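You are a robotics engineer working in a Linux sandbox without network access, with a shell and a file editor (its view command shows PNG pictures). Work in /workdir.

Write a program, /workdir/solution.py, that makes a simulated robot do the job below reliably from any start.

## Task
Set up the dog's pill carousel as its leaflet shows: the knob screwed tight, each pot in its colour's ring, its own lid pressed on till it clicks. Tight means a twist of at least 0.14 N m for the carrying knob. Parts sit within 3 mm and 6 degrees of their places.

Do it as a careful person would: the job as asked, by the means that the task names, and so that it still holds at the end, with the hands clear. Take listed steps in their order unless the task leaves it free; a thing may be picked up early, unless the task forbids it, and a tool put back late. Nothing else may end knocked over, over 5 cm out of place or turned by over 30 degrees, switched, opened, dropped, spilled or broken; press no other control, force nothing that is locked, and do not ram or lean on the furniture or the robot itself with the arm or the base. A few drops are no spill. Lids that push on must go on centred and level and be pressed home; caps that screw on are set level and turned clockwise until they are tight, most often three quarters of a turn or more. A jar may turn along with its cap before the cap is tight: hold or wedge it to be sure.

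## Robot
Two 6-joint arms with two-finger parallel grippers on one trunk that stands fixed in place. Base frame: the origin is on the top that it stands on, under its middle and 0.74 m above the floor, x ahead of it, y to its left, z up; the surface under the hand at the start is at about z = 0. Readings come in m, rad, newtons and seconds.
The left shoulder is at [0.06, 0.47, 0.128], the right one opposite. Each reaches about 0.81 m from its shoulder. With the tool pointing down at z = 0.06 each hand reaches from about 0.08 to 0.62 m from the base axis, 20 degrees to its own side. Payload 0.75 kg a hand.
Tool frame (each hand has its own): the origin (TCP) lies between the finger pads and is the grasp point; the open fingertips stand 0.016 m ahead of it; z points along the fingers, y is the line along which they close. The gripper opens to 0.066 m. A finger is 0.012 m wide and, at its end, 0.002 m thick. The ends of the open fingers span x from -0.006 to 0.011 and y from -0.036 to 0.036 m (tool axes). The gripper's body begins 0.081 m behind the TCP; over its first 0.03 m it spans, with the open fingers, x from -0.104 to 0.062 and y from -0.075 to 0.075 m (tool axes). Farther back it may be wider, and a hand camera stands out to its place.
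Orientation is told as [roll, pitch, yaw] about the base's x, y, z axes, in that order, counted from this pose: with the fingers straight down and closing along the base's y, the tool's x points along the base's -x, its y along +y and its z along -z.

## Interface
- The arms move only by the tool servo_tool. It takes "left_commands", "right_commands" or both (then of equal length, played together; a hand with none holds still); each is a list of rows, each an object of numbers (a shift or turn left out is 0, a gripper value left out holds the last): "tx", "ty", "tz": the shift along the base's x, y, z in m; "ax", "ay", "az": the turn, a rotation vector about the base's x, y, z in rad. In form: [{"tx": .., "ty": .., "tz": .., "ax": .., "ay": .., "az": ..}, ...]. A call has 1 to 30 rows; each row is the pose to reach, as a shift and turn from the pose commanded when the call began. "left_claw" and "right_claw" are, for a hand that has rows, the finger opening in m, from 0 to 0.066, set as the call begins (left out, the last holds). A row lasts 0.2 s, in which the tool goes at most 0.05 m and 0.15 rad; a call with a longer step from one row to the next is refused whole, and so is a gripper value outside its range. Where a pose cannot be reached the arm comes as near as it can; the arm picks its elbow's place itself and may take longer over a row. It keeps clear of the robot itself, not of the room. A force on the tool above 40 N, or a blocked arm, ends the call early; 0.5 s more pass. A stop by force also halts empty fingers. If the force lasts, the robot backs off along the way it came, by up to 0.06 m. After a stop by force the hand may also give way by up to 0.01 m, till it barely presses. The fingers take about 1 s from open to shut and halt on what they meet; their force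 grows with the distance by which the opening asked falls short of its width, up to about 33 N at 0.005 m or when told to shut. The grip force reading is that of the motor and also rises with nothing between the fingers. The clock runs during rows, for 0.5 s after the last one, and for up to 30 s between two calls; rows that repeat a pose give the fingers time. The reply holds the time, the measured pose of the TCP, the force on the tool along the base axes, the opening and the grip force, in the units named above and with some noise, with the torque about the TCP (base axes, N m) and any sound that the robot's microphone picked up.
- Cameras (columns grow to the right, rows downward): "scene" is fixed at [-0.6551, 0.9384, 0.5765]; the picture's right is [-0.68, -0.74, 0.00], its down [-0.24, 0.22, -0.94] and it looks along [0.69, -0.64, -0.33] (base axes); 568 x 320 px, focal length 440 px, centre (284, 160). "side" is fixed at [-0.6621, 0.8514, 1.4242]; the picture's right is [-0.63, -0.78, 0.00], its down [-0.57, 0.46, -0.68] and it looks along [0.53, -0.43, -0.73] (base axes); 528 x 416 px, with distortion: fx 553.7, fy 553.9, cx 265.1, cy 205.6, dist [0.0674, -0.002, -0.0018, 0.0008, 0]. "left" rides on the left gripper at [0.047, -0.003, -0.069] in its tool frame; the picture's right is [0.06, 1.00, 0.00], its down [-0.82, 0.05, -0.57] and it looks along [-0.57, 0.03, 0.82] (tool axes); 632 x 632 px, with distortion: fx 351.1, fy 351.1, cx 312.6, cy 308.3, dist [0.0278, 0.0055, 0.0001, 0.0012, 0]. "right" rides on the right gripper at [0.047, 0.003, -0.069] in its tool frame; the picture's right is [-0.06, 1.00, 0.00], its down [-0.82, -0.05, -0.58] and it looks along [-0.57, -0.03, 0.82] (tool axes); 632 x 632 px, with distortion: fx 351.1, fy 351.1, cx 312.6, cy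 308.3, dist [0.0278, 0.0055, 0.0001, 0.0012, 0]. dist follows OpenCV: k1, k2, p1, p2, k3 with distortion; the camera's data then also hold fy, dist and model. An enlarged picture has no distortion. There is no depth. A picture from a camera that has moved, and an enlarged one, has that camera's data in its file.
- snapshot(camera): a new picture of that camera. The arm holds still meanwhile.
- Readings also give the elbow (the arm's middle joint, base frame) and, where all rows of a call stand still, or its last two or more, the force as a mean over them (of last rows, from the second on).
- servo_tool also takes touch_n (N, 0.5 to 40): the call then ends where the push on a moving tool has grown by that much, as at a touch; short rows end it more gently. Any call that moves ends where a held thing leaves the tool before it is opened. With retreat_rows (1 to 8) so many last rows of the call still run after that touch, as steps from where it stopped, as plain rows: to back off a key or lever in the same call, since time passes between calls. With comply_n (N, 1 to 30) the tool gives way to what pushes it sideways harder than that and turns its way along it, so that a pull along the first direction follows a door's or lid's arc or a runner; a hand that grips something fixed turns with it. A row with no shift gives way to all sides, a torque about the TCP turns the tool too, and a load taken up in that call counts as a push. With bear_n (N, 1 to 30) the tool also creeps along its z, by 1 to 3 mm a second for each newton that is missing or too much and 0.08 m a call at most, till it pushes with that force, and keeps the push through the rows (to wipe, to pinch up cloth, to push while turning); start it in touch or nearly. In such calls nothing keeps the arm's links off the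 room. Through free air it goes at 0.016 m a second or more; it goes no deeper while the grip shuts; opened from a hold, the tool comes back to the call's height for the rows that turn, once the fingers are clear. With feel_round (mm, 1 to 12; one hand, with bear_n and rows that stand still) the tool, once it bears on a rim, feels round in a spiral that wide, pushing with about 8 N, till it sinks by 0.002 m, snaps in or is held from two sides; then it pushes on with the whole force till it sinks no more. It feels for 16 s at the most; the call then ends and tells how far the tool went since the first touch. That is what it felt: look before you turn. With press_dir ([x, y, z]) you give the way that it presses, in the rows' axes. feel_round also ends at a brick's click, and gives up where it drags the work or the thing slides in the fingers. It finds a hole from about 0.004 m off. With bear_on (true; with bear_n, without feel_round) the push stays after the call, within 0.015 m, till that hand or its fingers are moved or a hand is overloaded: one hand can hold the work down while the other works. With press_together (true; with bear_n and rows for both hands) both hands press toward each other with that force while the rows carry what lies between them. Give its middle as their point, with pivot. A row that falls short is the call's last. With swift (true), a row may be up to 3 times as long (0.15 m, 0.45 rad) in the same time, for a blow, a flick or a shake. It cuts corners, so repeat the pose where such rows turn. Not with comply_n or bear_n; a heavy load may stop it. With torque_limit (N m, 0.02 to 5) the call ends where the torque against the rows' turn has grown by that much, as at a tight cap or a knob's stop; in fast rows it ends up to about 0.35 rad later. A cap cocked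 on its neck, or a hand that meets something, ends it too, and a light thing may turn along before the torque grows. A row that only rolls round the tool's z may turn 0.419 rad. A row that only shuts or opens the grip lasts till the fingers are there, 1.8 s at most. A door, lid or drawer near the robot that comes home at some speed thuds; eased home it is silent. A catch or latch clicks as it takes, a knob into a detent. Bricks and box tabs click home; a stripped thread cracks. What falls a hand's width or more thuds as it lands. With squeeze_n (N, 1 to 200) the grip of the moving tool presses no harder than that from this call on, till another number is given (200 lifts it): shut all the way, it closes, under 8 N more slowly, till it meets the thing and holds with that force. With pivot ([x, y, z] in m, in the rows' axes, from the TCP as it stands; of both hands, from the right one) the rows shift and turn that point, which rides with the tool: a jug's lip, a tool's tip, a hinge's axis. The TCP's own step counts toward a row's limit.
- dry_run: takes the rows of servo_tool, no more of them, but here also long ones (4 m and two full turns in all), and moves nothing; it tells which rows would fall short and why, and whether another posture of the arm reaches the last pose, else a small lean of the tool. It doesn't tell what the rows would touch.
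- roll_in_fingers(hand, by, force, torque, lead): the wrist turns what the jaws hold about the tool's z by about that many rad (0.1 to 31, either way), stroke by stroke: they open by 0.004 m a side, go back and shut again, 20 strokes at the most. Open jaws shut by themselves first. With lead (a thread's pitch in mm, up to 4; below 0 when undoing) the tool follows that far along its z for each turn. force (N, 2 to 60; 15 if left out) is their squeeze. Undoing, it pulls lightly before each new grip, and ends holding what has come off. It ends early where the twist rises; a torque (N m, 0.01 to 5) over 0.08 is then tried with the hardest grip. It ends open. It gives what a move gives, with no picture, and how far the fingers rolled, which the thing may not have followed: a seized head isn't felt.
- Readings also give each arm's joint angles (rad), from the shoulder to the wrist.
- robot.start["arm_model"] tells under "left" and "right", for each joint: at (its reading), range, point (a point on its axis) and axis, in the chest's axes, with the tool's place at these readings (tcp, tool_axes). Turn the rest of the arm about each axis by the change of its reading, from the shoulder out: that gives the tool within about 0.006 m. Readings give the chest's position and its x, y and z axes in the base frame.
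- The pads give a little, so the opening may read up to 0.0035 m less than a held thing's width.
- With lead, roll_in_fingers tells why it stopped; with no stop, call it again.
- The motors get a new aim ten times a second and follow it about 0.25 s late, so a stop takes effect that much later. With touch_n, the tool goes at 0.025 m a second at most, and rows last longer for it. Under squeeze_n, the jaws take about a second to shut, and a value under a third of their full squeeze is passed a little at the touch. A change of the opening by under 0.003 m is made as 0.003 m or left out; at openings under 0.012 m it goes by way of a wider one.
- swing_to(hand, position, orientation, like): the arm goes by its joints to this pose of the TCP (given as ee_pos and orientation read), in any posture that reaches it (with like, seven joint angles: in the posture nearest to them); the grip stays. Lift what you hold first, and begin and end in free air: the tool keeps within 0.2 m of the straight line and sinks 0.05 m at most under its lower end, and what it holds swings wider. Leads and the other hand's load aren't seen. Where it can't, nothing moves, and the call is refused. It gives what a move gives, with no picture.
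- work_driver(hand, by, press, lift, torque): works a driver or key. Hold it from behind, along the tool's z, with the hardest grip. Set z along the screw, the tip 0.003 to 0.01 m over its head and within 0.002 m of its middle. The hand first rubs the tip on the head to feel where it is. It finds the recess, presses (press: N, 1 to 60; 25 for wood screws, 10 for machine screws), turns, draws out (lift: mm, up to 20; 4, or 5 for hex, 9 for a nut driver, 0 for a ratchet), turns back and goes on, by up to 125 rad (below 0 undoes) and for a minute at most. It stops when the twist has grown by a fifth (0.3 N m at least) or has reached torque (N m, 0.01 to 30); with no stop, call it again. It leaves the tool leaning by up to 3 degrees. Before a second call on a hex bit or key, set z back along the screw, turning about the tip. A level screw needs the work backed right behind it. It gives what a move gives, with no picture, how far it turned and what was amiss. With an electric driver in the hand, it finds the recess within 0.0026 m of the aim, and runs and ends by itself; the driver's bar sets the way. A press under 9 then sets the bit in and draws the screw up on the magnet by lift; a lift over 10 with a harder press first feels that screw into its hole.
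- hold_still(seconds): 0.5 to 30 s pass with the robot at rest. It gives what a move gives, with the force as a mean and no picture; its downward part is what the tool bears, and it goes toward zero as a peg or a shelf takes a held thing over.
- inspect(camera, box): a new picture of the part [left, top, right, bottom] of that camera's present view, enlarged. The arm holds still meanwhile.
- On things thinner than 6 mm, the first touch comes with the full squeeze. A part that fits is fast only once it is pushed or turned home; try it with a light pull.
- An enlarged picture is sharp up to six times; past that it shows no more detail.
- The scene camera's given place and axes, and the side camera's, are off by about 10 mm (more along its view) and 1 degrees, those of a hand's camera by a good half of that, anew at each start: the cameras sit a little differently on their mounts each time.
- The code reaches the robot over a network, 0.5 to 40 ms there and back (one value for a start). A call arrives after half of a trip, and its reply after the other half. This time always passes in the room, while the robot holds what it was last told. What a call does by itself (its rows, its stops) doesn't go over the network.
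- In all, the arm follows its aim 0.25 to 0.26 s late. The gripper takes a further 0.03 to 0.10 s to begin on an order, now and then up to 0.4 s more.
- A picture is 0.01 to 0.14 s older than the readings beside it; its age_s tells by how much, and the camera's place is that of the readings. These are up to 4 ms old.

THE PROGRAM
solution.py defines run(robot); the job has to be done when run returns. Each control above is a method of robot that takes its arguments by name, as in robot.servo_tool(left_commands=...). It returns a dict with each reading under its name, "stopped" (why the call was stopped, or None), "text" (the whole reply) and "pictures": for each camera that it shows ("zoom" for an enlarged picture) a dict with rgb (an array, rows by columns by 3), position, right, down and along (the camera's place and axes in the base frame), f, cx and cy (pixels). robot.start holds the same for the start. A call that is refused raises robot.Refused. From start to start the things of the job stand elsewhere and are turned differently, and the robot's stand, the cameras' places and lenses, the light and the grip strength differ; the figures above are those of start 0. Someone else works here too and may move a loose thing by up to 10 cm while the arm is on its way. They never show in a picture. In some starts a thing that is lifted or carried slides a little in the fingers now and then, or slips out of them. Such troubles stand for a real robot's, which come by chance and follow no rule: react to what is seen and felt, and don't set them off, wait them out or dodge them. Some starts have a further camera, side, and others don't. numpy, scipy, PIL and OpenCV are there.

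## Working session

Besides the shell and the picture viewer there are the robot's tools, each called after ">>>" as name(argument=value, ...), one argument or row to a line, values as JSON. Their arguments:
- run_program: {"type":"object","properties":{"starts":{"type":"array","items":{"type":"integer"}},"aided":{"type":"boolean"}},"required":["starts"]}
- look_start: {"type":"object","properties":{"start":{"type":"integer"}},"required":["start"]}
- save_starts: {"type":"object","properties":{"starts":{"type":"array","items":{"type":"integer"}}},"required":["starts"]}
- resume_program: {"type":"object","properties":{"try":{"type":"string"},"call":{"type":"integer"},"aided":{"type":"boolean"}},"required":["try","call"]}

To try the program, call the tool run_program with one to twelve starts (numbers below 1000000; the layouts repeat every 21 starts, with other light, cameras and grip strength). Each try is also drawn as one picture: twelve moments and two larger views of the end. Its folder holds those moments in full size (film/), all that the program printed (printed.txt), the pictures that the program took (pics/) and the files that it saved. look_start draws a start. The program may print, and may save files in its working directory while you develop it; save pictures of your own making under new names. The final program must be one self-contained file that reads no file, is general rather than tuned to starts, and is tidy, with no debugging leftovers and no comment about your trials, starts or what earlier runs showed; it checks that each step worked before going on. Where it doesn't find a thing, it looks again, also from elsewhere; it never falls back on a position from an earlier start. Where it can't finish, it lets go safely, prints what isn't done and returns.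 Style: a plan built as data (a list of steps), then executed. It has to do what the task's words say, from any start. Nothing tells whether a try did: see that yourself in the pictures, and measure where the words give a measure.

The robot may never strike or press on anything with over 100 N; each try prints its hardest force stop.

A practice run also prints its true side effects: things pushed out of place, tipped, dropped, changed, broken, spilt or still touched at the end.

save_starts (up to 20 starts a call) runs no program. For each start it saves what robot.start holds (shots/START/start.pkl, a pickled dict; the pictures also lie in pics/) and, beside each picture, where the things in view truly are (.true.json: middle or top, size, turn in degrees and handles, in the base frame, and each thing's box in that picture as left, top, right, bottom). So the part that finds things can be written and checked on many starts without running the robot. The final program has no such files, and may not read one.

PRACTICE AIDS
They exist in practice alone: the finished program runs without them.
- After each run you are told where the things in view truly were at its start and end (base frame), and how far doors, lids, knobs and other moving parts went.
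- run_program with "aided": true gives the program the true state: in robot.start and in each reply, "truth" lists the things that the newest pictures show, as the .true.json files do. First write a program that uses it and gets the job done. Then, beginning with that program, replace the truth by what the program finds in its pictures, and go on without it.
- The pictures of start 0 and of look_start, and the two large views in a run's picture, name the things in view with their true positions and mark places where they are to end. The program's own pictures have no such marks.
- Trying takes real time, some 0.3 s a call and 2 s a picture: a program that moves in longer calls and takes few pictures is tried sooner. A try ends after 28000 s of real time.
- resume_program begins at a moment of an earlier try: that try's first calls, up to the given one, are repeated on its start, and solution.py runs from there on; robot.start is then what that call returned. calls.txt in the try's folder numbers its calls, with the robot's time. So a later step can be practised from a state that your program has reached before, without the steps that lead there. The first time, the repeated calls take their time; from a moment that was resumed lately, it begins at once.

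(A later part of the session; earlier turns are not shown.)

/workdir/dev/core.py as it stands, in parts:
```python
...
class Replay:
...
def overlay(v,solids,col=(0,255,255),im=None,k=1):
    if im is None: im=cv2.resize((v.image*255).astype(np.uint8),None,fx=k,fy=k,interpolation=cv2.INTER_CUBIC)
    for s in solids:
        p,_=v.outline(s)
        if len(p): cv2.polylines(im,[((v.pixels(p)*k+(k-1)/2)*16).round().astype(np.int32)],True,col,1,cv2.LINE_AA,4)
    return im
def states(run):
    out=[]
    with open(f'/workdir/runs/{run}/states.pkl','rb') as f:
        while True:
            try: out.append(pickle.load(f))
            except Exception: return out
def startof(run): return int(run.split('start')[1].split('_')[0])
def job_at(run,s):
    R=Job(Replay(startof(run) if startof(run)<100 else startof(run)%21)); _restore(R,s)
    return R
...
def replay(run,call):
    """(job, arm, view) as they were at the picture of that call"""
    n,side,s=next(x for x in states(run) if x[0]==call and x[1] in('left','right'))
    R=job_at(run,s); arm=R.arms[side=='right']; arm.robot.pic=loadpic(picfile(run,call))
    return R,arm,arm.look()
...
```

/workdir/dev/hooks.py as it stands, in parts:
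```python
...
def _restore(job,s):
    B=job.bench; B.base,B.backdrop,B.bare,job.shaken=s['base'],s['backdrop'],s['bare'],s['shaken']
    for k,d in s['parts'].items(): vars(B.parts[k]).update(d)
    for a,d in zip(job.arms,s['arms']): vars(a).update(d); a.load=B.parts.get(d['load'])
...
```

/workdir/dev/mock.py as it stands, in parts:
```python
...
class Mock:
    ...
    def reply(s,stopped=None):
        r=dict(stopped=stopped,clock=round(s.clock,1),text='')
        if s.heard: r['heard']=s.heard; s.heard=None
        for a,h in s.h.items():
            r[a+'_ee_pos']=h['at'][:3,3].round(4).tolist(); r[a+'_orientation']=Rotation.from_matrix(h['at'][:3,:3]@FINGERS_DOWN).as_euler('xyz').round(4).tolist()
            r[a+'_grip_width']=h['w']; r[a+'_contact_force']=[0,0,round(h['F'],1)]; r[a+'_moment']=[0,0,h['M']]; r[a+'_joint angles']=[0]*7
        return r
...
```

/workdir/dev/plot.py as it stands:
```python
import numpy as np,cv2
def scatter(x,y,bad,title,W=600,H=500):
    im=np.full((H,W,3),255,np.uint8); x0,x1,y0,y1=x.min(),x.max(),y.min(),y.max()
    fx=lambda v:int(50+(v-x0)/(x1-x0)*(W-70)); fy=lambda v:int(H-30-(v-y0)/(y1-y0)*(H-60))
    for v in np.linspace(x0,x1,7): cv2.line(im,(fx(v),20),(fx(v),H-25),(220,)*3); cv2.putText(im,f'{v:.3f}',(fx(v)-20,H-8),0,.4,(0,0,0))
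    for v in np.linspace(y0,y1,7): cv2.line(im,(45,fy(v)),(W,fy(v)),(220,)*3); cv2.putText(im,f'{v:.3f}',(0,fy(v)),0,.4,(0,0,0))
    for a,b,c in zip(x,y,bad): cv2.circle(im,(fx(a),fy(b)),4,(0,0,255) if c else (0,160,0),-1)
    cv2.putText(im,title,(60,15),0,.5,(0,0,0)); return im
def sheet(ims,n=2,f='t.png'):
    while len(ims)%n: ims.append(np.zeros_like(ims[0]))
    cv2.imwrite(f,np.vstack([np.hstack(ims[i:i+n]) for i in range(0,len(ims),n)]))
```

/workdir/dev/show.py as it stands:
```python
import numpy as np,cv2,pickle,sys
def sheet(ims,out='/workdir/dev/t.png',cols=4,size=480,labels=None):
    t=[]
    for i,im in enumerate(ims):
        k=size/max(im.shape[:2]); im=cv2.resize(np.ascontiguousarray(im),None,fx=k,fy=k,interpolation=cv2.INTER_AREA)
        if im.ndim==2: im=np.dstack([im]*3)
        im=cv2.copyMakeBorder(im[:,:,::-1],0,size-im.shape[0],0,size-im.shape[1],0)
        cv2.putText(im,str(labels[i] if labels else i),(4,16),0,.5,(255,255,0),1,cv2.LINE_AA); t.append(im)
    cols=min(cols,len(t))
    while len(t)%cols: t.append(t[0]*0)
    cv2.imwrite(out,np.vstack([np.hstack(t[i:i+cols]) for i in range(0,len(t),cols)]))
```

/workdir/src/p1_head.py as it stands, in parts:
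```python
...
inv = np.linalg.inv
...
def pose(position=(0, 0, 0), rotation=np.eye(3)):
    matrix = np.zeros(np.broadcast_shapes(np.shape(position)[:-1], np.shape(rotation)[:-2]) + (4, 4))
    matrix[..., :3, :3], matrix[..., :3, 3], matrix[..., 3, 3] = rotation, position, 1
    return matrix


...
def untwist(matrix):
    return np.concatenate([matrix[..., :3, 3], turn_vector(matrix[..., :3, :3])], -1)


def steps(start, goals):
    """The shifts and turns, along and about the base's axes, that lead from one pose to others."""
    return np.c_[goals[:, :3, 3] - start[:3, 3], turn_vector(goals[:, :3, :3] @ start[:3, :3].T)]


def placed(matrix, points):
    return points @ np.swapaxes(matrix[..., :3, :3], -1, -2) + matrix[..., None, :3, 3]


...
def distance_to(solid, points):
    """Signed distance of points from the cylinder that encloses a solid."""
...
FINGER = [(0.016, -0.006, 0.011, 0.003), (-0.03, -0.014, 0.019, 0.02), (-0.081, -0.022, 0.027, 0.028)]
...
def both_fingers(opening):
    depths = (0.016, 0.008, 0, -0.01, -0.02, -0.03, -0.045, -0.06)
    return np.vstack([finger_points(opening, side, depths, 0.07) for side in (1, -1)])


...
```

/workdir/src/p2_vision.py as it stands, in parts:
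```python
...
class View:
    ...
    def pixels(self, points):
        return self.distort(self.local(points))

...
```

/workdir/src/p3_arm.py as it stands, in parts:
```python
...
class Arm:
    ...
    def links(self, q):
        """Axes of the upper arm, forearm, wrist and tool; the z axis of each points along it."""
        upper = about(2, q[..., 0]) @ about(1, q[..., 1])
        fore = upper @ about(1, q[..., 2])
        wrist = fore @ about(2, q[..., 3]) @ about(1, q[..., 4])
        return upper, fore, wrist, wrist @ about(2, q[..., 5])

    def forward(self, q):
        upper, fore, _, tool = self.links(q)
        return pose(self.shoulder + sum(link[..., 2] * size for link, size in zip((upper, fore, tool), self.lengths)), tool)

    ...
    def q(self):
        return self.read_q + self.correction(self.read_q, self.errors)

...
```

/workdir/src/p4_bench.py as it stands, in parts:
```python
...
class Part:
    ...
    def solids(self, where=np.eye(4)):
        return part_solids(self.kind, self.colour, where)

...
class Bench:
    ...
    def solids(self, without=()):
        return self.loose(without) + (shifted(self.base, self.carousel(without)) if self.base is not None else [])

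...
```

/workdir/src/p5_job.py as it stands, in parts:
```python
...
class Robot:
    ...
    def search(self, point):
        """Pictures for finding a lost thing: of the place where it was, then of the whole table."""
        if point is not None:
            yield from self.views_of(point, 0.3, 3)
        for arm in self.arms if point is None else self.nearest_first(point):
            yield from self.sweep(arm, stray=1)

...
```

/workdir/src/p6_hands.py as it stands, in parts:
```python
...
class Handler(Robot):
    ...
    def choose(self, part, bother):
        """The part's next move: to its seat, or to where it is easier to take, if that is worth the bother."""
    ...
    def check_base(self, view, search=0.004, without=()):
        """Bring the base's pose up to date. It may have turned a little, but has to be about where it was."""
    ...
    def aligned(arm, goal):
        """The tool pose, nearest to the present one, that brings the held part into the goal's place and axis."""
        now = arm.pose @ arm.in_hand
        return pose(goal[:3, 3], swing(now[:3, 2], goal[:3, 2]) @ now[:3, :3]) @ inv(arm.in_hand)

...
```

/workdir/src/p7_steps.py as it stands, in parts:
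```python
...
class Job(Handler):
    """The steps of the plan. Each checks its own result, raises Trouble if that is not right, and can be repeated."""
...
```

```bash
cd /workdir/dev && cat > t3.py <<'E'
from core import *
from core import _restore
def dense(op,flare=0):
    z,low,high,thick=np.array(FINGER[::-1]).T; out=[]
    for d in np.linspace(.016,-.075,60):
        m=flare*(.016-d)
        for x in np.linspace(np.interp(d,z,low)-m,np.interp(d,z,high)+m,15):
            for sd in(1,-1):
                for y in(0,np.interp(d,z,thick)+m): out.append((x,sd*(op/2+y),d))
    return np.array(out)
for run in('029_start41','029_start31','029_start34'):
    S=[x for x in states(run) if x[1].startswith('press the pink')][0]; R=job_at(run,S[2]); p=R.bench.parts['lid','pink']; m=R.choose(p,.8); k=R.bench.parts['knob','grey']
    for name,pts in(('plan',both_fingers(.0474)),('dense flare',dense(.0474,.07)),('dense',dense(.041))):
        P=placed(m.put,pts); d=np.min([distance_to(x,P) for x in k.solids(k.pose)],0)
        print(run,name,round(m.cost,2),(d.min()*1000).round(1),(pts[d.argmin()]*1000).round(1),P[d.argmin()][2].round(4))
    n=[x for x in states(run) if x[0]>S[0] and x[1] in('left','right')][5]; _restore(R,n[2]); a=R.arms[n[1]=='right']; g=R.aligned(a,R.bench.base@p.seat)
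    print('  goal vs put',(untwist(inv(m.put)@g)*1000).round(1),'knob pose',k.pose[:3,3].round(4),k.lift,'base tilt',R.bench.base[:3,2].round(3))
    P=placed(g,dense(.041)); print('  dense at goal',min(distance_to(x,P).min() for x in k.solids(k.pose)).round(4))
E
python t3.py 2>&1 | grep -v ideal
```

```text
029_start41 plan 3.18 2.5 [-17.2  46.9 -30. ] 0.0894
029_start41 dense flare 3.18 -0.4 [-19.4  49.1 -39.5] 0.0982
029_start41 dense 3.18 0.8 [-15.5  42.  -39.5] 0.0991
  goal vs put [-0.   0.  -0.1  9.8 -3.5 -5.1] knob pose [ 0.4261 -0.0588  0.0199] 0.0 base tilt [-0.    -0.001  1.   ]
  dense at goal 0.0014
029_start31 plan 2.68 2.5 [-17.2  46.9 -30. ] 0.0899
029_start31 dense flare 2.68 -0.4 [-19.4  49.1 -39.5] 0.0987
029_start31 dense 2.68 0.8 [-15.5  42.  -39.5] 0.0996
  goal vs put [-0.4  0.7  0.4 12.2  7.8  1.5] knob pose [ 0.2131 -0.0669  0.0202] 0.0 base tilt [-0.001 -0.004  1.   ]
  dense at goal 0.0012
029_start34 plan 2.59 2.5 [-17.2  46.9 -30. ] 0.0898
029_start34 dense flare 2.59 -0.4 [-19.4  49.1 -39.5] 0.0985
029_start34 dense 2.59 0.8 [-15.5  42.  -39.5] 0.0994
  goal vs put [-0.  -1.   0.8  2.8  5.8  3.8] knob pose [ 0.2015 -0.1226  0.0202] 0.0 base tilt [-0.004 -0.003  1.   ]
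  dense at goal 0.0008
```

```bash
cd /workdir/dev && cat > fr.py <<'E'
import sys
from core import *
from core import _restore
def data(run,side):
    R=Job(Replay(startof(run)%21)); a=R.arms[side=='right']; rows=[]
    txt=open(f'/workdir/runs/{run}/out.txt').read(); import re
    m=re.search(r'(!! %s|felt)'%side,txt); lim=int(re.findall(r'#(\d+)',txt[:m.start()])[-1]) if m else 9999
    for n,tag,s in states(run):
        if tag==side and 5<n<lim:
            _restore(R,s); q=a.read_q; felt=np.r_[a.reply[side+'_contact_force'],a.reply[side+'_moment']]
            J=steps(a.forward(q),a.forward(q+1e-5*np.eye(6)))/1e-5
            u,f,w,t=a.links(q); L=a.lengths
            g=np.array([np.sin(q[1]),np.sin(q[1]+q[2]),J[4,2]])
            rows.append(np.r_[a.command-q,-J@felt,g,a.way,q,J[3,2]])
    return np.array(rows)
if __name__=='__main__':
  for run in sorted(os.path.basename(x) for x in glob.glob('/workdir/runs/029*')):
    for side in('left','right'):
        D=data(run,side); out=f'{run[4:]} {side[0]} n{len(D)} '
        for j,cols in((0,[]),(1,[12,13]),(2,[13]),(4,[14])):
            X=np.c_[D[:,6+j],D[:,cols]] ; y=D[:,j]; c=np.linalg.lstsq(X,y,rcond=None)[0]
            fr=D[:,6+j]*D[:,15+j]
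            out+=f'| j{j} K{1/c[0]:.0f} g{(c[1:]*1000).round().astype(int)} rms{(y-X@c).std()*1000:.1f} f{np.percentile(fr,[25,50,90]).round(1)}'
        print(out)
E
python fr.py | cut -c1-260
```

```text
start23 l n26 | j0 K264 g[] rms3.0 f[-0.1  0.   0.3]| j1 K168 g[-14  -7] rms9.0 f[-0.2  0.   0.8]| j2 K154 g[-10] rms5.6 f[0.8 1.  1.3]| j4 K798 g[44] rms4.6 f[-0.6  0.1  0.7]
start23 r n39 | j0 K889 g[] rms4.2 f[-0.1  0.   0.3]| j1 K136 g[ -9 -10] rms6.9 f[-0.   0.2  0.6]| j2 K101 g[-9] rms4.9 f[0.3 0.6 1.1]| j4 K-561 g[22] rms3.2 f[-0.2  0.   0.5]
start24 l n47 | j0 K153 g[] rms3.1 f[0.  0.1 0.3]| j1 K190 g[-12  -7] rms8.3 f[-0.1  0.6  1.3]| j2 K180 g[-14] rms7.2 f[0.4 0.6 1.5]| j4 K-666 g[42] rms4.6 f[-0.2  0.   0.6]
start24 r n39 | j0 K192 g[] rms5.3 f[-0.   0.1  0.4]| j1 K233 g[-7 -9] rms7.0 f[-0.3  0.   0.7]| j2 K212 g[-9] rms5.6 f[0.4 0.8 1.3]| j4 K617 g[39] rms4.4 f[-0.4 -0.1  0.6]
start30 l n26 | j0 K140 g[] rms4.2 f[0.  0.2 0.5]| j1 K-979 g[ -7 -11] rms9.8 f[-0.3 -0.   0.7]| j2 K156 g[-12] rms3.6 f[0.7 1.1 1.5]| j4 K-817 g[16] rms3.6 f[-0.7 -0.3  0.8]
start30 r n34 | j0 K1896 g[] rms4.2 f[-0.1  0.   0.3]| j1 K260 g[-18  -8] rms11.1 f[-0.2 -0.   0.9]| j2 K133 g[-8] rms5.7 f[0.5 0.9 1.5]| j4 K-615 g[33] rms4.7 f[-0.5 -0.1  0.6]
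start31 l n47 | j0 K-2946 g[] rms4.5 f[-0.1 -0.   0.3]| j1 K108 g[-15  -5] rms8.6 f[-0.   0.5  1.1]| j2 K194 g[-15] rms5.4 f[0.5 0.7 1.4]| j4 K-519 g[24] rms4.2 f[-0.2  0.1  0.6]
start31 r n24 | j0 K81 g[] rms3.6 f[0.  0.1 0.3]| j1 K-575 g[ -9 -10] rms8.2 f[-0.3 -0.   0.5]| j2 K131 g[-11] rms4.6 f[0.6 0.8 1.4]| j4 K-414 g[35] rms3.2 f[-0.4  0.   0.7]
start34 l n18 | j0 K207 g[] rms5.1 f[-0.   0.1  0.4]| j1 K-217 g[-4 -9] rms9.1 f[-0.2 -0.1  0.5]| j2 K123 g[-12] rms8.5 f[1.  1.1 1.5]| j4 K-327 g[45] rms6.1 f[-0.7 -0.2  0.8]
start34 r n31 | j0 K47 g[] rms5.4 f[-0.   0.1  0.2]| j1 K111 g[-13  -7] rms7.9 f[-0.1  0.1  0.7]| j2 K118 g[-10] rms4.5 f[0.4 0.5 1.2]| j4 K-3267 g[31] rms4.0 f[-0.1  0.   0.6]
start37 l n30 | j0 K138 g[] rms4.8 f[-0.1  0.1  0.5]| j1 K163 g[-12 -11] rms10.4 f[-0.   0.3  1. ]| j2 K133 g[-12] rms5.5 f[0.5 0.9 1.5]| j4 K-1335 g[8] rms4.3 f[-0.4 -0.1  0.7]
start37 r n34 | j0 K184 g[] rms3.4 f[-0.   0.1  0.4]| j1 K923 g[ -6 -10] rms7.4 f[-0.2  0.1  0.6]| j2 K204 g[-8] rms7.6 f[0.2 0.7 1.3]| j4 K430 g[42] rms5.3 f[-0.3  0.1  0.6]
start39 l n18 | j0 K481 g[] rms6.1 f[-0.1  0.1  0.5]| j1 K588 g[-7 -8] rms9.7 f[-0.2 -0.1  0.5]| j2 K114 g[-7] rms5.8 f[0.6 0.9 1.5]| j4 K-610 g[61] rms4.6 f[-0.5 -0.1  0.7]
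start39 r n42 | j0 K137 g[] rms4.2 f[-0.   0.1  0.5]| j1 K199 g[ -8 -10] rms8.7 f[-0.2  0.1  0.9]| j2 K161 g[-10] rms6.6 f[0.5 0.8 1.7]| j4 K3172 g[43] rms4.4 f[-0.5 -0.   0.6]
start41 l n18 | j0 K342 g[] rms5.6 f[-0.1  0.1  0.5]| j1 K227 g[-15 -10] rms10.2 f[-0.2  0.   1. ]| j2 K213 g[-13] rms8.1 f[0.7 1.  1.6]| j4 K9981 g[12] rms5.3 f[-0.7 -0.2  0.6]
start41 r n35 | j0 K229 g[] rms4.8 f[0.  0.1 0.4]| j1 K1132 g[-12 -10] rms8.1 f[-0.4 -0.   1. ]| j2 K179 g[-8] rms6.7 f[0.7 1.  1.7]| j4 K-86005 g[14] rms3.7 f[-0.7 -0.4  0.6]
```

```bash
cd /workdir/dev && cat > fr2.py <<'E'
from fr import *
import plot
A=[]
for run in sorted(os.path.basename(x) for x in glob.glob('/workdir/runs/029*')):
    for side in('left','right'):
        D=data(run,side); A.append(D); out=f'{run[4:]} {side[0]} n{len(D)} '
        for j,cols in((0,[]),(1,[12,13]),(2,[13]),(3,[27]),(4,[14]),(5,[])):
            X=np.c_[D[:,15+j],D[:,cols]] ; y=D[:,j]; c=np.linalg.lstsq(X,y,rcond=None)[0]
            out+=f'| j{j} b{c[0]*1000:.1f} g{(c[1:]*1000).round().astype(int)} r{(y-X@c).std()*1000:.1f} '
        print(out)
D=np.vstack(A); lever=.306*D[:,12]+.25*D[:,13]
for w in(1,-1):
    for lo in np.arange(.1,.6,.1):
        m=(D[:,16]==w)&(lever>lo)&(lever<lo+.1); print(w,round(lo,1),m.sum(),(np.percentile(D[m,1],[10,25,50,75,90])*1000).round(1),'tau',np.percentile(D[m,7],[10,50,90]).round(1))
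E
python fr2.py | cut -c1-260
```

```text
start23 l n26 | j0 b2.2 g[] r2.4 | j1 b9.1 g[-17  -9] r4.4 | j2 b5.9 g[-11] r6.0 | j3 b-0.3 g[68] r2.4 | j4 b2.9 g[33] r3.7 | j5 b3.7 g[] r3.8 
start23 r n39 | j0 b3.1 g[] r2.8 | j1 b6.9 g[-11 -11] r4.3 | j2 b8.1 g[-11] r4.3 | j3 b1.6 g[62] r2.7 | j4 b0.9 g[25] r3.1 | j5 b3.8 g[] r4.5 
start24 l n47 | j0 b1.9 g[] r3.0 | j1 b10.5 g[-12 -13] r4.0 | j2 b6.7 g[-14] r6.1 | j3 b0.7 g[76] r2.9 | j4 b0.3 g[35] r4.6 | j5 b1.8 g[] r5.4 
start24 r n39 | j0 b4.3 g[] r3.5 | j1 b6.9 g[-14  -9] r3.7 | j2 b4.8 g[-10] r5.4 | j3 b0.8 g[60] r3.6 | j4 b0.8 g[34] r4.4 | j5 b3.7 g[] r5.2 
start30 l n26 | j0 b4.1 g[] r2.9 | j1 b8.9 g[ -6 -11] r4.2 | j2 b7.0 g[-12] r3.7 | j3 b0.7 g[96] r2.5 | j4 b0.8 g[19] r3.6 | j5 b6.0 g[] r4.6 
start30 r n34 | j0 b3.5 g[] r2.2 | j1 b10.3 g[-20 -11] r5.3 | j2 b6.6 g[-8] r7.1 | j3 b0.8 g[51] r2.6 | j4 b2.0 g[33] r4.5 | j5 b3.5 g[] r4.3 
start31 l n47 | j0 b3.9 g[] r2.4 | j1 b10.5 g[ -9 -11] r4.2 | j2 b5.1 g[-15] r4.9 | j3 b1.5 g[55] r4.5 | j4 b0.4 g[29] r4.2 | j5 b3.2 g[] r4.8 
start31 r n24 | j0 b3.4 g[] r2.4 | j1 b7.0 g[-12 -10] r4.5 | j2 b7.1 g[-11] r4.7 | j3 b-1.1 g[29] r5.1 | j4 b1.5 g[41] r3.0 | j5 b3.2 g[] r6.7 
start34 l n18 | j0 b4.5 g[] r3.1 | j1 b7.7 g[ -6 -11] r6.0 | j2 b8.1 g[-13] r9.9 | j3 b-1.1 g[48] r6.7 | j4 b3.0 g[20] r6.0 | j5 b3.4 g[] r7.0 
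start34 r n31 | j0 b5.0 g[] r3.6 | j1 b8.6 g[-12 -10] r3.4 | j2 b6.7 g[-10] r4.2 | j3 b1.4 g[51] r4.4 | j4 b1.9 g[36] r3.7 | j5 b3.9 g[] r4.7 
start37 l n30 | j0 b5.1 g[] r2.2 | j1 b10.4 g[-14 -12] r4.7 | j2 b5.8 g[-12] r7.3 | j3 b0.5 g[42] r2.8 | j4 b-0.1 g[10] r4.3 | j5 b2.2 g[] r5.0 
start37 r n34 | j0 b2.7 g[] r2.5 | j1 b7.3 g[-14 -10] r4.3 | j2 b5.0 g[-9] r7.1 | j3 b1.4 g[57] r2.6 | j4 b2.2 g[41] r5.0 | j5 b4.5 g[] r3.8 
start39 l n18 | j0 b5.5 g[] r3.2 | j1 b10.2 g[-13 -11] r4.0 | j2 b9.5 g[-9] r4.7 | j3 b0.2 g[92] r3.2 | j4 b2.4 g[45] r4.2 | j5 b4.8 g[] r5.2 
start39 r n42 | j0 b4.1 g[] r2.6 | j1 b9.2 g[-11 -12] r3.9 | j2 b6.9 g[-11] r6.2 | j3 b1.1 g[43] r1.8 | j4 b1.4 g[40] r4.2 | j5 b4.0 g[] r3.5 
start41 l n18 | j0 b5.4 g[] r2.6 | j1 b10.1 g[-16 -11] r3.9 | j2 b5.6 g[-13] r7.8 | j3 b0.8 g[52] r3.0 | j4 b-1.6 g[24] r5.2 | j5 b-0.3 g[] r6.0 
start41 r n35 | j0 b4.7 g[] r2.3 | j1 b7.6 g[-12 -11] r3.0 | j2 b7.5 g[-9] r5.8 | j3 b-0.1 g[67] r3.9 | j4 b2.0 g[13] r3.2 | j5 b4.8 g[] r5.6 
1 0.1 14 [-6.3 -4.9 -2.2  0.   2.9] tau [-0.1  0.2  0.5]
1 0.2 109 [-7.9 -5.5 -3.7 -1.2  0.8] tau [-0.4 -0.1  0.6]
1 0.3 88 [-9.  -7.7 -5.3 -3.1  0.2] tau [-0.4  0.1  1.2]
1 0.4 85 [-15.2 -12.   -9.6  -5.9  -4.1] tau [-0.6  0.1  1. ]
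1 0.5 34 [-19.5 -17.4 -12.2  -6.8  -4.6] tau [-1.1 -0.2  0.8]
-1 0.1 11 [-15.8 -14.3 -12.  -10.7  -7.8] tau [-0.5 -0.2  0. ]
-1 0.2 68 [-21.7 -19.8 -16.9 -14.5 -12.6] tau [-0.6 -0.1  0.2]
-1 0.3 45 [-31.  -28.6 -25.8 -23.7 -19.9] tau [-1.  -0.4  0.1]
-1 0.4 35 [-39.6 -33.9 -30.4 -25.5 -21.6] tau [-1.1 -0.3  0.5]
-1 0.5 19 [-38.7 -35.1 -29.2 -26.5 -23.9] tau [-1.4 -0.1  0.6]
```

```bash
cd /workdir && for r in 23 24 30 31 34 37 39 41; do echo "=== $r"; awk '/STEP screw/,/STEP seat the red/' runs/029_start$r/out.txt | grep -E "turn|seat the knob|askew|base " | tail -22 | sed -E 's/#[0-9]+//g; s/ +/ /g' | awk '/turn/{printf "t%s:%s ",$2,$8; next} /base/{b=$0; next} {printf "\n  %s |%s\n",$0,b}' | cut -c1-230 | grep -v '^$'; done
```

```text
=== 23
   askew? 0.47 0.55 [-2.6 0.8 2.3 8.8 31.9 0. ] | base again 0.75 807 [ 0.6 2.9 -0.2 -0.2 0.5 -271.7]
   seat the knob 0.47 162 [-0.9 0.9 2.1 7.6 6.1 -0. ] | base again 0.75 807 [ 0.6 2.9 -0.2 -0.2 0.5 -271.7]
t1.5:0.06] t2.71:0.07] 
   askew? 0.53 0.52 [ 2.4 2. 1.1 22.7 -41.6 0. ] | base 0.76 808 [-0.6 0.2 0.4 1.2 0.2 -4.3]
   seat the knob 0.53 164 [-2. 0.9 0.8 5.7 21.8 0. ] | base 0.76 808 [-0.6 0.2 0.4 1.2 0.2 -4.3]
t-0.91:0.1] t0.89:0.07] t2.69:0.07] t2.72:0.11] 
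   askew? 0.48 0.5 [ 2. 0.1 0.2 0. -32.9 0. ] | base 0.79 826 [ -1.9 -1.3 -0.2 -1.1 -0.1 -23.6]
   seat the knob 0.48 163 [-0.8 0.5 -0.1 5.7 6.7 -0. ] | base 0.79 826 [ -1.9 -1.3 -0.2 -1.1 -0.1 -23.6]
t-0.91:0.06] t0.49:0.0] t0.49:0.15] t0.5:0.5] 
   askew? 0.27 0.28 [-2.2 -1. -5.8 18.1 81.8 0. ] | base 0.82 803 [ -7.3 1.8 0. 1.6 -5. -125.8]
   seat the knob 0.27 133 [-1.8 0.1 -1.3 2.3 35.3 0. ] | base 0.82 803 [ -7.3 1.8 0. 1.6 -5. -125.8]
=== 24
t-0.91:0.08] t0.9:0.11] t2.68:0.07] 
   askew? 0.54 0.57 [ 5.1 -0.2 0. 8.1 -66.7 -0. ] | base 0.76 747 [-1.2 0. 0.2 0.4 0.5 -2.7]
   seat the knob 0.54 165 [ 0.9 -1.3 0.5 -8.9 -9.3 -0. ] | base 0.76 747 [-1.2 0. 0.2 0.4 0.5 -2.7]
t-0.9:0.08] t0.89:0.07] t2.68:0.07] 
   askew? 0.49 0.53 [ 5.1 -0.1 -0.9 7.3 -65. -0. ] | base 0.75 750 [ 1.6 -1. 0.1 -0.5 -0.6 11.8]
   seat the knob 0.49 161 [ 1.2 -1.2 -0.5 -9.7 -10.3 -0. ] | base 0.75 750 [ 1.6 -1. 0.1 -0.5 -0.6 11.8]
t-0.91:0.06] t0.36:-0.27] t0.36:-0.07] t0.37:0.31] t0.38:0.29] t0.4:0.26] t0.4:0.66] 
   askew? 0.26 0.41 [ 2.1 2.2 -8.9 -35.8 -62.6 -0. ] | base 0.88 740 [ 0.6 -0.1 -0.2 1.7 2. -16.9]
   seat the knob 0.26 135 [ 2.2 -0.4 -1. -8.6 -33.2 0. ] | base 0.88 740 [ 0.6 -0.1 -0.2 1.7 2. -16.9]
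=== 30
t-0.92:0.1] t0.89:0.09] t2.69:0.1] t2.71:0.06] 
   askew? 0.45 0.48 [ 3. 3.8 0.3 41. -46.8 -0. ] | base 0.78 769 [-0.8 0.4 0. -0. -0.3 -6.1]
   seat the knob 0.45 172 [-0.4 1.3 0.7 11.2 1.9 0. ] | base 0.78 769 [-0.8 0.4 0. -0. -0.3 -6.1]
t-0.91:0.09] t0.89:0.08] t2.68:0.08] t2.71:0.09] 
   askew? 0.48 0.51 [-0.8 7.3 -1.8 82.9 10.9 0. ] | base 0.77 761 [ 0.2 0.5 0.1 1.2 -0.2 2.7]
   seat the knob 0.48 175 [-0.3 1.4 -1.5 -1.1 2.4 -0. ] | base 0.77 761 [ 0.2 0.5 0.1 1.2 -0.2 2.7]
t-0.91:0.08] t-0.09:-0.34] t-0.09:-0.05] t-0.09:0.27] t-0.08:0.45] 
   askew? 0.25 0.61 [ 6.3 -5.5 -9.1 -46.9 -29.8 -0. ] | base 0.81 764 [-0.1 -0.7 0. -2.4 -1.7 -5.8]
   seat the knob 0.61 124 [ 6.3 -5.5 -9.1 -46.9 -29.8 -0. ] | base 0.81 764 [-0.1 -0.7 0. -2.4 -1.7 -5.8]
=== 31
t-0.92:0.11] t0.88:0.08] t2.67:0.08] 
   askew? 0.53 0.51 [ 4.5 1.8 -0.2 34.6 -47.6 0. ] | base 0.73 725 [ 0.6 0.5 -0.4 0.1 -0.2 -8.4]
   seat the knob 0.53 180 [ 1. -0.4 0.3 1.8 2. 0. ] | base 0.73 725 [ 0.6 0.5 -0.4 0.1 -0.2 -8.4]
t-0.9:0.09] t0.9:0.05] t2.68:0.08] 
   askew? 0.51 0.52 [ 4.9 1.2 -1.6 24.1 -53.6 -0. ] | base 0.76 715 [ 0.3 0.1 0.3 -0.4 0.4 -1.5]
   seat the knob 0.51 181 [ 1.4 -0.4 -1.1 -0.3 -7.8 0. ] | base 0.76 715 [ 0.3 0.1 0.3 -0.4 0.4 -1.5]
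t-0.91:0.04] t-0.07:-0.3] t-0.07:-0.12] t-0.07:0.28] t-0.06:0.29] t-0.04:0.34] t-0.03:0.62] 
   askew? 0.23 0.5 [ -7.4 0.2 -9.4 -12.3 34.9 -0. ] | base 0.82 745 [ 3.4 -1.9 0.1 0.1 2.5 -91.1]
   seat the knob 0.23 143 [-0.2 0.1 -0.8 2.1 1.7 -0. ] | base 0.82 745 [ 3.4 -1.9 0.1 0.1 2.5 -91.1]
=== 34
   askew? 0.57 0.52 [ 5.2 -0.2 1.9 5.3 -70.1 0. ] |
   seat the knob 0.57 170 [ 0.9 -1. 2. -5.1 -9.3 -0. ] |
t1.48:0.08] t2.62:0.11] 
   askew? 0.51 0.54 [ 5.2 -0.1 0.8 5.4 -67.5 -0. ] | base 0.75 780 [ 0.6 -0.8 0. 0. 0.4 -16.1]
   seat the knob 0.51 171 [ 0.9 -0.9 0.7 -6.5 -6.3 -0. ] | base 0.75 780 [ 0.6 -0.8 0. 0. 0.4 -16.1]
t-0.9:0.08] t0.89:0.13] t2.62:0.1] 
   askew? 0.52 0.5 [ 4.9 0.8 -0.7 17. -61. -0. ] | base 0.78 777 [ 1. -0.5 0. -0.1 0.1 -8.9]
   seat the knob 0.52 168 [ 0.9 -0.9 -0.8 -6.7 -2.1 0. ] | base 0.78 777 [ 1. -0.5 0. -0.1 0.1 -8.9]
t-0.91:0.08] t0.44:-0.26] t0.44:-0.14] t0.44:0.28] t0.46:0.3] t0.48:0.46] 
   askew? 0.24 0.36 [ 3.8 1.5 -7.9 -46.3 -89.2 -0. ] | base 0.85 756 [ 1.2 -0.2 0. 2.3 0.7 -9.5]
   seat the knob 0.24 137 [ 0.6 -1.4 -1. -25.5 -15. -0. ] | base 0.85 756 [ 1.2 -0.2 0. 2.3 0.7 -9.5]
=== 37
t-0.91:0.1] t0.89:0.07] t2.69:0.08] t2.74:0.02] 
   seat the knob 0.64 174 [-0. 1.7 0.8 15.2 -1.1 -0. ] | base 0.78 795 [ 0.3 0.1 0.1 0.4 -0.4 0.1]
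t-0.92:0.1] t0.88:0.06] t2.69:0.07] t2.75:0.05] 
   askew? 0.6 0.57 [-0.2 1.9 -0.3 20.7 1.3 -0. ] | base 0.77 798 [-0.4 -0. -0.1 0.1 0.2 -0.2]
   seat the knob 0.6 170 [-0.1 1.7 -0.2 18.5 0.5 0. ] | base 0.77 798 [-0.4 -0. -0.1 0.1 0.2 -0.2]
t-0.92:0.08] t-0.31:-0.32] t-0.31:-0.07] t-0.31:0.12] t-0.29:0.31] t-0.29:0.53] 
   askew? 0.39 0.46 [ 0.2 -5. -3.7 -52.7 7.2 -0. ] | base 0.82 816 [ 0.3 -0. -0.1 -2.8 -0.3 -0.2]
   seat the knob 0.39 140 [-1.8 0.3 -2.6 13.2 32.2 0. ] | base 0.82 816 [ 0.3 -0. -0.1 -2.8 -0.3 -0.2]
=== 39
t1.48:0.14] t2.7:0.08] 
   askew? 0.5 0.53 [-4.7 1.9 0.7 16.4 62.2 0. ] | base 0.67 824 [ -1.1 2.1 0. 0.4 -0.3 -21.2]
   seat the knob 0.5 166 [-1.1 2.4 0.8 24.3 12. -0. ] | base 0.67 824 [ -1.1 2.1 0. 0.4 -0.3 -21.2]
t-0.91:0.06] t0.89:0.08] t2.68:0.07] t2.7:0.07] 
   askew? 0.57 0.58 [-4.7 2.1 -0.6 15.6 63.8 0. ] | base 0.68 842 [-1.5 1.9 0. -0.4 -0.3 4.6]
   seat the knob 0.57 167 [-1.1 2.3 -0.2 23.4 13.2 -0. ] | base 0.68 842 [-1.5 1.9 0. -0.4 -0.3 4.6]
t-0.92:0.1] t0.03:-0.29] t0.03:-0.12] t0.03:0.32] t0.04:0.28] t0.06:0.35] t0.07:0.58] 
   askew? 0.27 0.37 [-3.6 -0.5 -2.2 5.6 61.5 0. ] | base 0.82 803 [-0.2 0.2 -0. -2.3 -0.8 -0.5]
   seat the knob 0.27 135 [-1.5 0.6 -1.7 16.7 28.3 -0. ] | base 0.82 803 [-0.2 0.2 -0. -2.3 -0.8 -0.5]
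=== 41
t0.88:0.09] t2.69:0.07] t2.7:0.08] 
   askew? 0.54 0.54 [ 0.7 -2. 1.4 -26.9 -7.5 -0. ] | base 0.75 839 [ 0.1 -0.6 0. -0. 0.2 0.6]
   seat the knob 0.54 163 [ 0.6 -1.9 1.1 -22. -5.5 0. ] | base 0.75 839 [ 0.1 -0.6 0. -0. 0.2 0.6]
t-0.91:0.08] t0.88:0.09] t2.69:0.09] t2.71:0.07] 
   askew? 0.55 0.52 [ 0.6 -2.1 -0.6 -19.3 -8.7 0. ] | base 0.75 829 [0.5 0.4 0.2 0.3 0.3 3.7]
   seat the knob 0.55 173 [ 0.5 -1.9 -0.4 -16.3 -6.5 0. ] | base 0.75 829 [0.5 0.4 0.2 0.3 0.3 3.7]
t-0.91:0.14] t0.13:-0.31] t0.12:-0.1] t0.13:0.34] t0.14:0.38] t0.15:0.71] 
   askew? 0.32 0.41 [ 2.3 3.8 -3.6 33.7 -42.2 -0. ] | base 0.87 802 [ -1.1 0.2 -0.2 2.3 -1. -36.8]
   seat the knob 0.32 133 [ 1.4 -0.8 -2.5 -21.2 -23.7 -0. ] | base 0.87 802 [ -1.1 0.2 -0.2 2.3 -1. -36.8]
```

```bash
cd /workdir && grep -B12 -A8 "TROUBLE seat the orange" runs/029_start34/out.txt | grep -v '  lead' | cut -c1-200; echo; grep -B4 -A14 "TROUBLE screw" runs/029_start31/out.txt | grep -v '  lead' | cut -c1-220; grep -h -E "glance|route|thud" runs/029_*/out.txt | cut -c1-180
```

```text
  over [-0.3 -0.5 14.7]
  enter [ 0.   0.6 11.3] [-1.7, -3.3, 11.0]
  rest [-0.9 -1.4  0.3] [-0.4, -2.9, 7.0]
  before [ 258.5 -124.2   53.6]
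  let go [ 258.4 -124.1   53.6] [ 0.1 -0.1 -0.  -0.2  0.1 -2. ] 0.052
  lifted [-0.2  0.9  3.8 -7.4 -4.9 -0.6]
  #290  base 0.7 814 [ 0.  -0.1 -0.2 -0.2  0.1  0.1]
  seat the red pot 0.97 62 [ 0.1  0.1  0.5  0.6 13.5 -0. ]
STEP seat the orange pot 290
  ideal right 0.79
the orange pot relay left 0.0 lean 0.0 at [0.331 0.137 0.017] to [0.291 0.058 0.032] q [[-0.89, 0.6, 1.5, 0.0, 1.05, -0.02], [-1.06, 0.72, 1.29, 0.0, 1.13, -0.01]] t 541.8
  #294  refit 0.0 130 [ 0.  0.  0.  0. -0. -0.]
TROUBLE seat the orange pot the orange pot is not where it was 592.4 
STEP seat the orange pot 294
  #301  found base [ 0.203 -0.121  0.   ] 0.72
  #304  found the orange pot [0.316 0.079 0.017] [-0. -0.  1.] 0.98
  ideal right 0.79
the orange pot relay left 0.0 lean 0.0 at [0.316 0.079 0.017] to [ 0.321 -0.002  0.032] q [[-0.99, 0.71, 1.31, -0.0, 1.13, 0.06], [-1.07, 0.95, 0.87, 0.0, 1.32, -0.02]] t 611.5
  #306  refit 0.84 130 [-0.5  1.2  0.9  0.3 -2.9 -0. ]
  #309  refit 0.81 178 [ 0.1  0.1  0.3 -1.8 -3.2  0. ]
  at grip [ 1.4 -0.2  0.7  2.   6.3 -0.9] 0.066

  #114  refit 0.9 171 [ 0.2  0.4 -0.8  1.6  0.2 -0. ]
  at grip [ 0.5 -0.4 -0.5 -1.4 -1.1  1.9] 0.062
  #117  refit 0.93 116 [ 0.2 -1.4  0.1  2.4 -0.5 -0. ]
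  !! right 264.6 None stopped in row 4 (right hand): the held thing left the tool; the commanded pose is now the measured one [ 0.14  0.19  1.83  0.04  1.11 -0.01]
TROUBLE screw the knob tight the right arm was stopped: stopped in row 4 (right hand): the held thing left the tool; the commanded pose is now the measured one 264.6 
STEP screw the knob tight 118
  #124  found base [ 0.217 -0.059  0.   ] 0.76
  #126  found the knob [ 0.38  -0.423  0.039] [-0. -0.  1.] 0.66
  ideal right 0.0
the knob direct right 0.0 lean 0.0 at [ 0.38  -0.423  0.039] to [ 0.217 -0.059  0.097] q [[0.14, 0.21, 1.89, 0.0, 1.05, 0.32], [1.2, 0.53, 1.36, 0.0, 1.25, -0.29]] t 276.8
  #129  refit 0.88 121 [ 0.4  0.2 -0.8  1.5 -1.6 -0. ]
  #132  refit 0.87 174 [-0.   0.  -0.6  0.3  0.5 -0. ]
  at grip [-0.1 -0.1  1.   0.8  0.1 -2.7] 0.062
  #136  refit 0.82 114 [ 0.1 -1.   0.1  0.7 -0.4 -0. ]
  #138  held 0.9 0.92 114 [-0.  -0.   0.1  0.3 -1.6 -0. ] 0.0291
  #140  held 0.15 0.64 114 [  0.2  -1.3  -3.4  -3.2 -16.4  -0. ] 0.0291
  SLID
  base 0.8 576 [ 0.2 -0.2 -0.2 -1.1  2.7  1. ]
  over [ 1.5  1.1 25.9]
  route 6 0.048 [0.073 0.086] [[-0.74, 1.22, 0.21, -0.6, 1.77, 1.59], [0.0, -0.16, 1.7, 0.0, 1.6, 0.0]]
  #4  route 6 0.002 [0.021 0.109] [[-0.98, 0.9, 0.38, 0.0, 1.9, -0.97], [0.3, -0.13, 1.6, -0.0, 1.97, -0.0]]
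  route 6 0.0253 [0.089 0.05 ] [[2.06, 0.02, 1.9, -0.59, 1.35, 1.88], [1.52, 1.01, 0.59, -0.35, 2.04, 2.48]]
  route 6 0.002 [-0.001  0.042] [[-0.02, 0.44, 1.5, 0.0, 1.21, -0.02], [1.18, 0.3, 1.53, 0.0, 1.31, -0.04]]
  route 6 0.058 [0.118 0.086] [[-0.71, 1.02, 0.22, -0.4, 1.81, 1.27], [0.0, -0.16, 1.7, 0.0, 1.6, 0.0]]
  route 6 0.0258 [0.051 0.086] [[-1.26, 0.97, 0.81, 0.81, 1.2, 1.64], [0.0, -0.16, 1.7, 0.0, 1.6, 0.0]]
  route 18 0.0058 [0.031 0.078] [[-0.61, 1.27, 0.25, -0.79, 1.55, -1.67], [-0.63, 0.72, 0.75, -0.36, 1.5, 1.11]]
  route 6 0.058 [0.192 0.086] [[-0.75, 0.6, 0.88, -0.37, 1.18, -2.43], [0.0, -0.16, 1.7, 0.0, 1.6, 0.0]]
```

```bash
cd /workdir/dev && awk '/STEP screw/,/STEP seat the red/' ../runs/029_start30/out.txt | grep -o '#[0-9]*' | tail -3 | tr '\n' ' '; cat > t4.py <<'E'
from core import *
from show import sheet
import re
ims=[];lab=[]
for run in('029_start30','029_start24','029_start37'):
    t=open(f'/workdir/runs/{run}/out.txt').read(); t=t[:t.index('STEP seat the red')]
    for c in re.findall(r'#(\d+)',t)[-2:]:
        R,arm,v=replay(run,int(c)); k=R.bench.parts['knob','grey']; R.check_base(v,.008,[k])
        im=overlay(v,k.solids(R.bench.base@k.seat),k=2); im=np.clip(255*(im/255)**.7,0,255).astype(np.uint8)
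        p=(v.pixels(k.middle)*2).astype(int); ims.append(im[max(p[1]-260,0):p[1]+300,p[0]-280:p[0]+280]); lab.append(run[4:]+' '+c)
sheet(ims,cols=3,size=520,labels=lab)
E
python t4.py > /dev/null
```

```text
#202 #212 #225 
```

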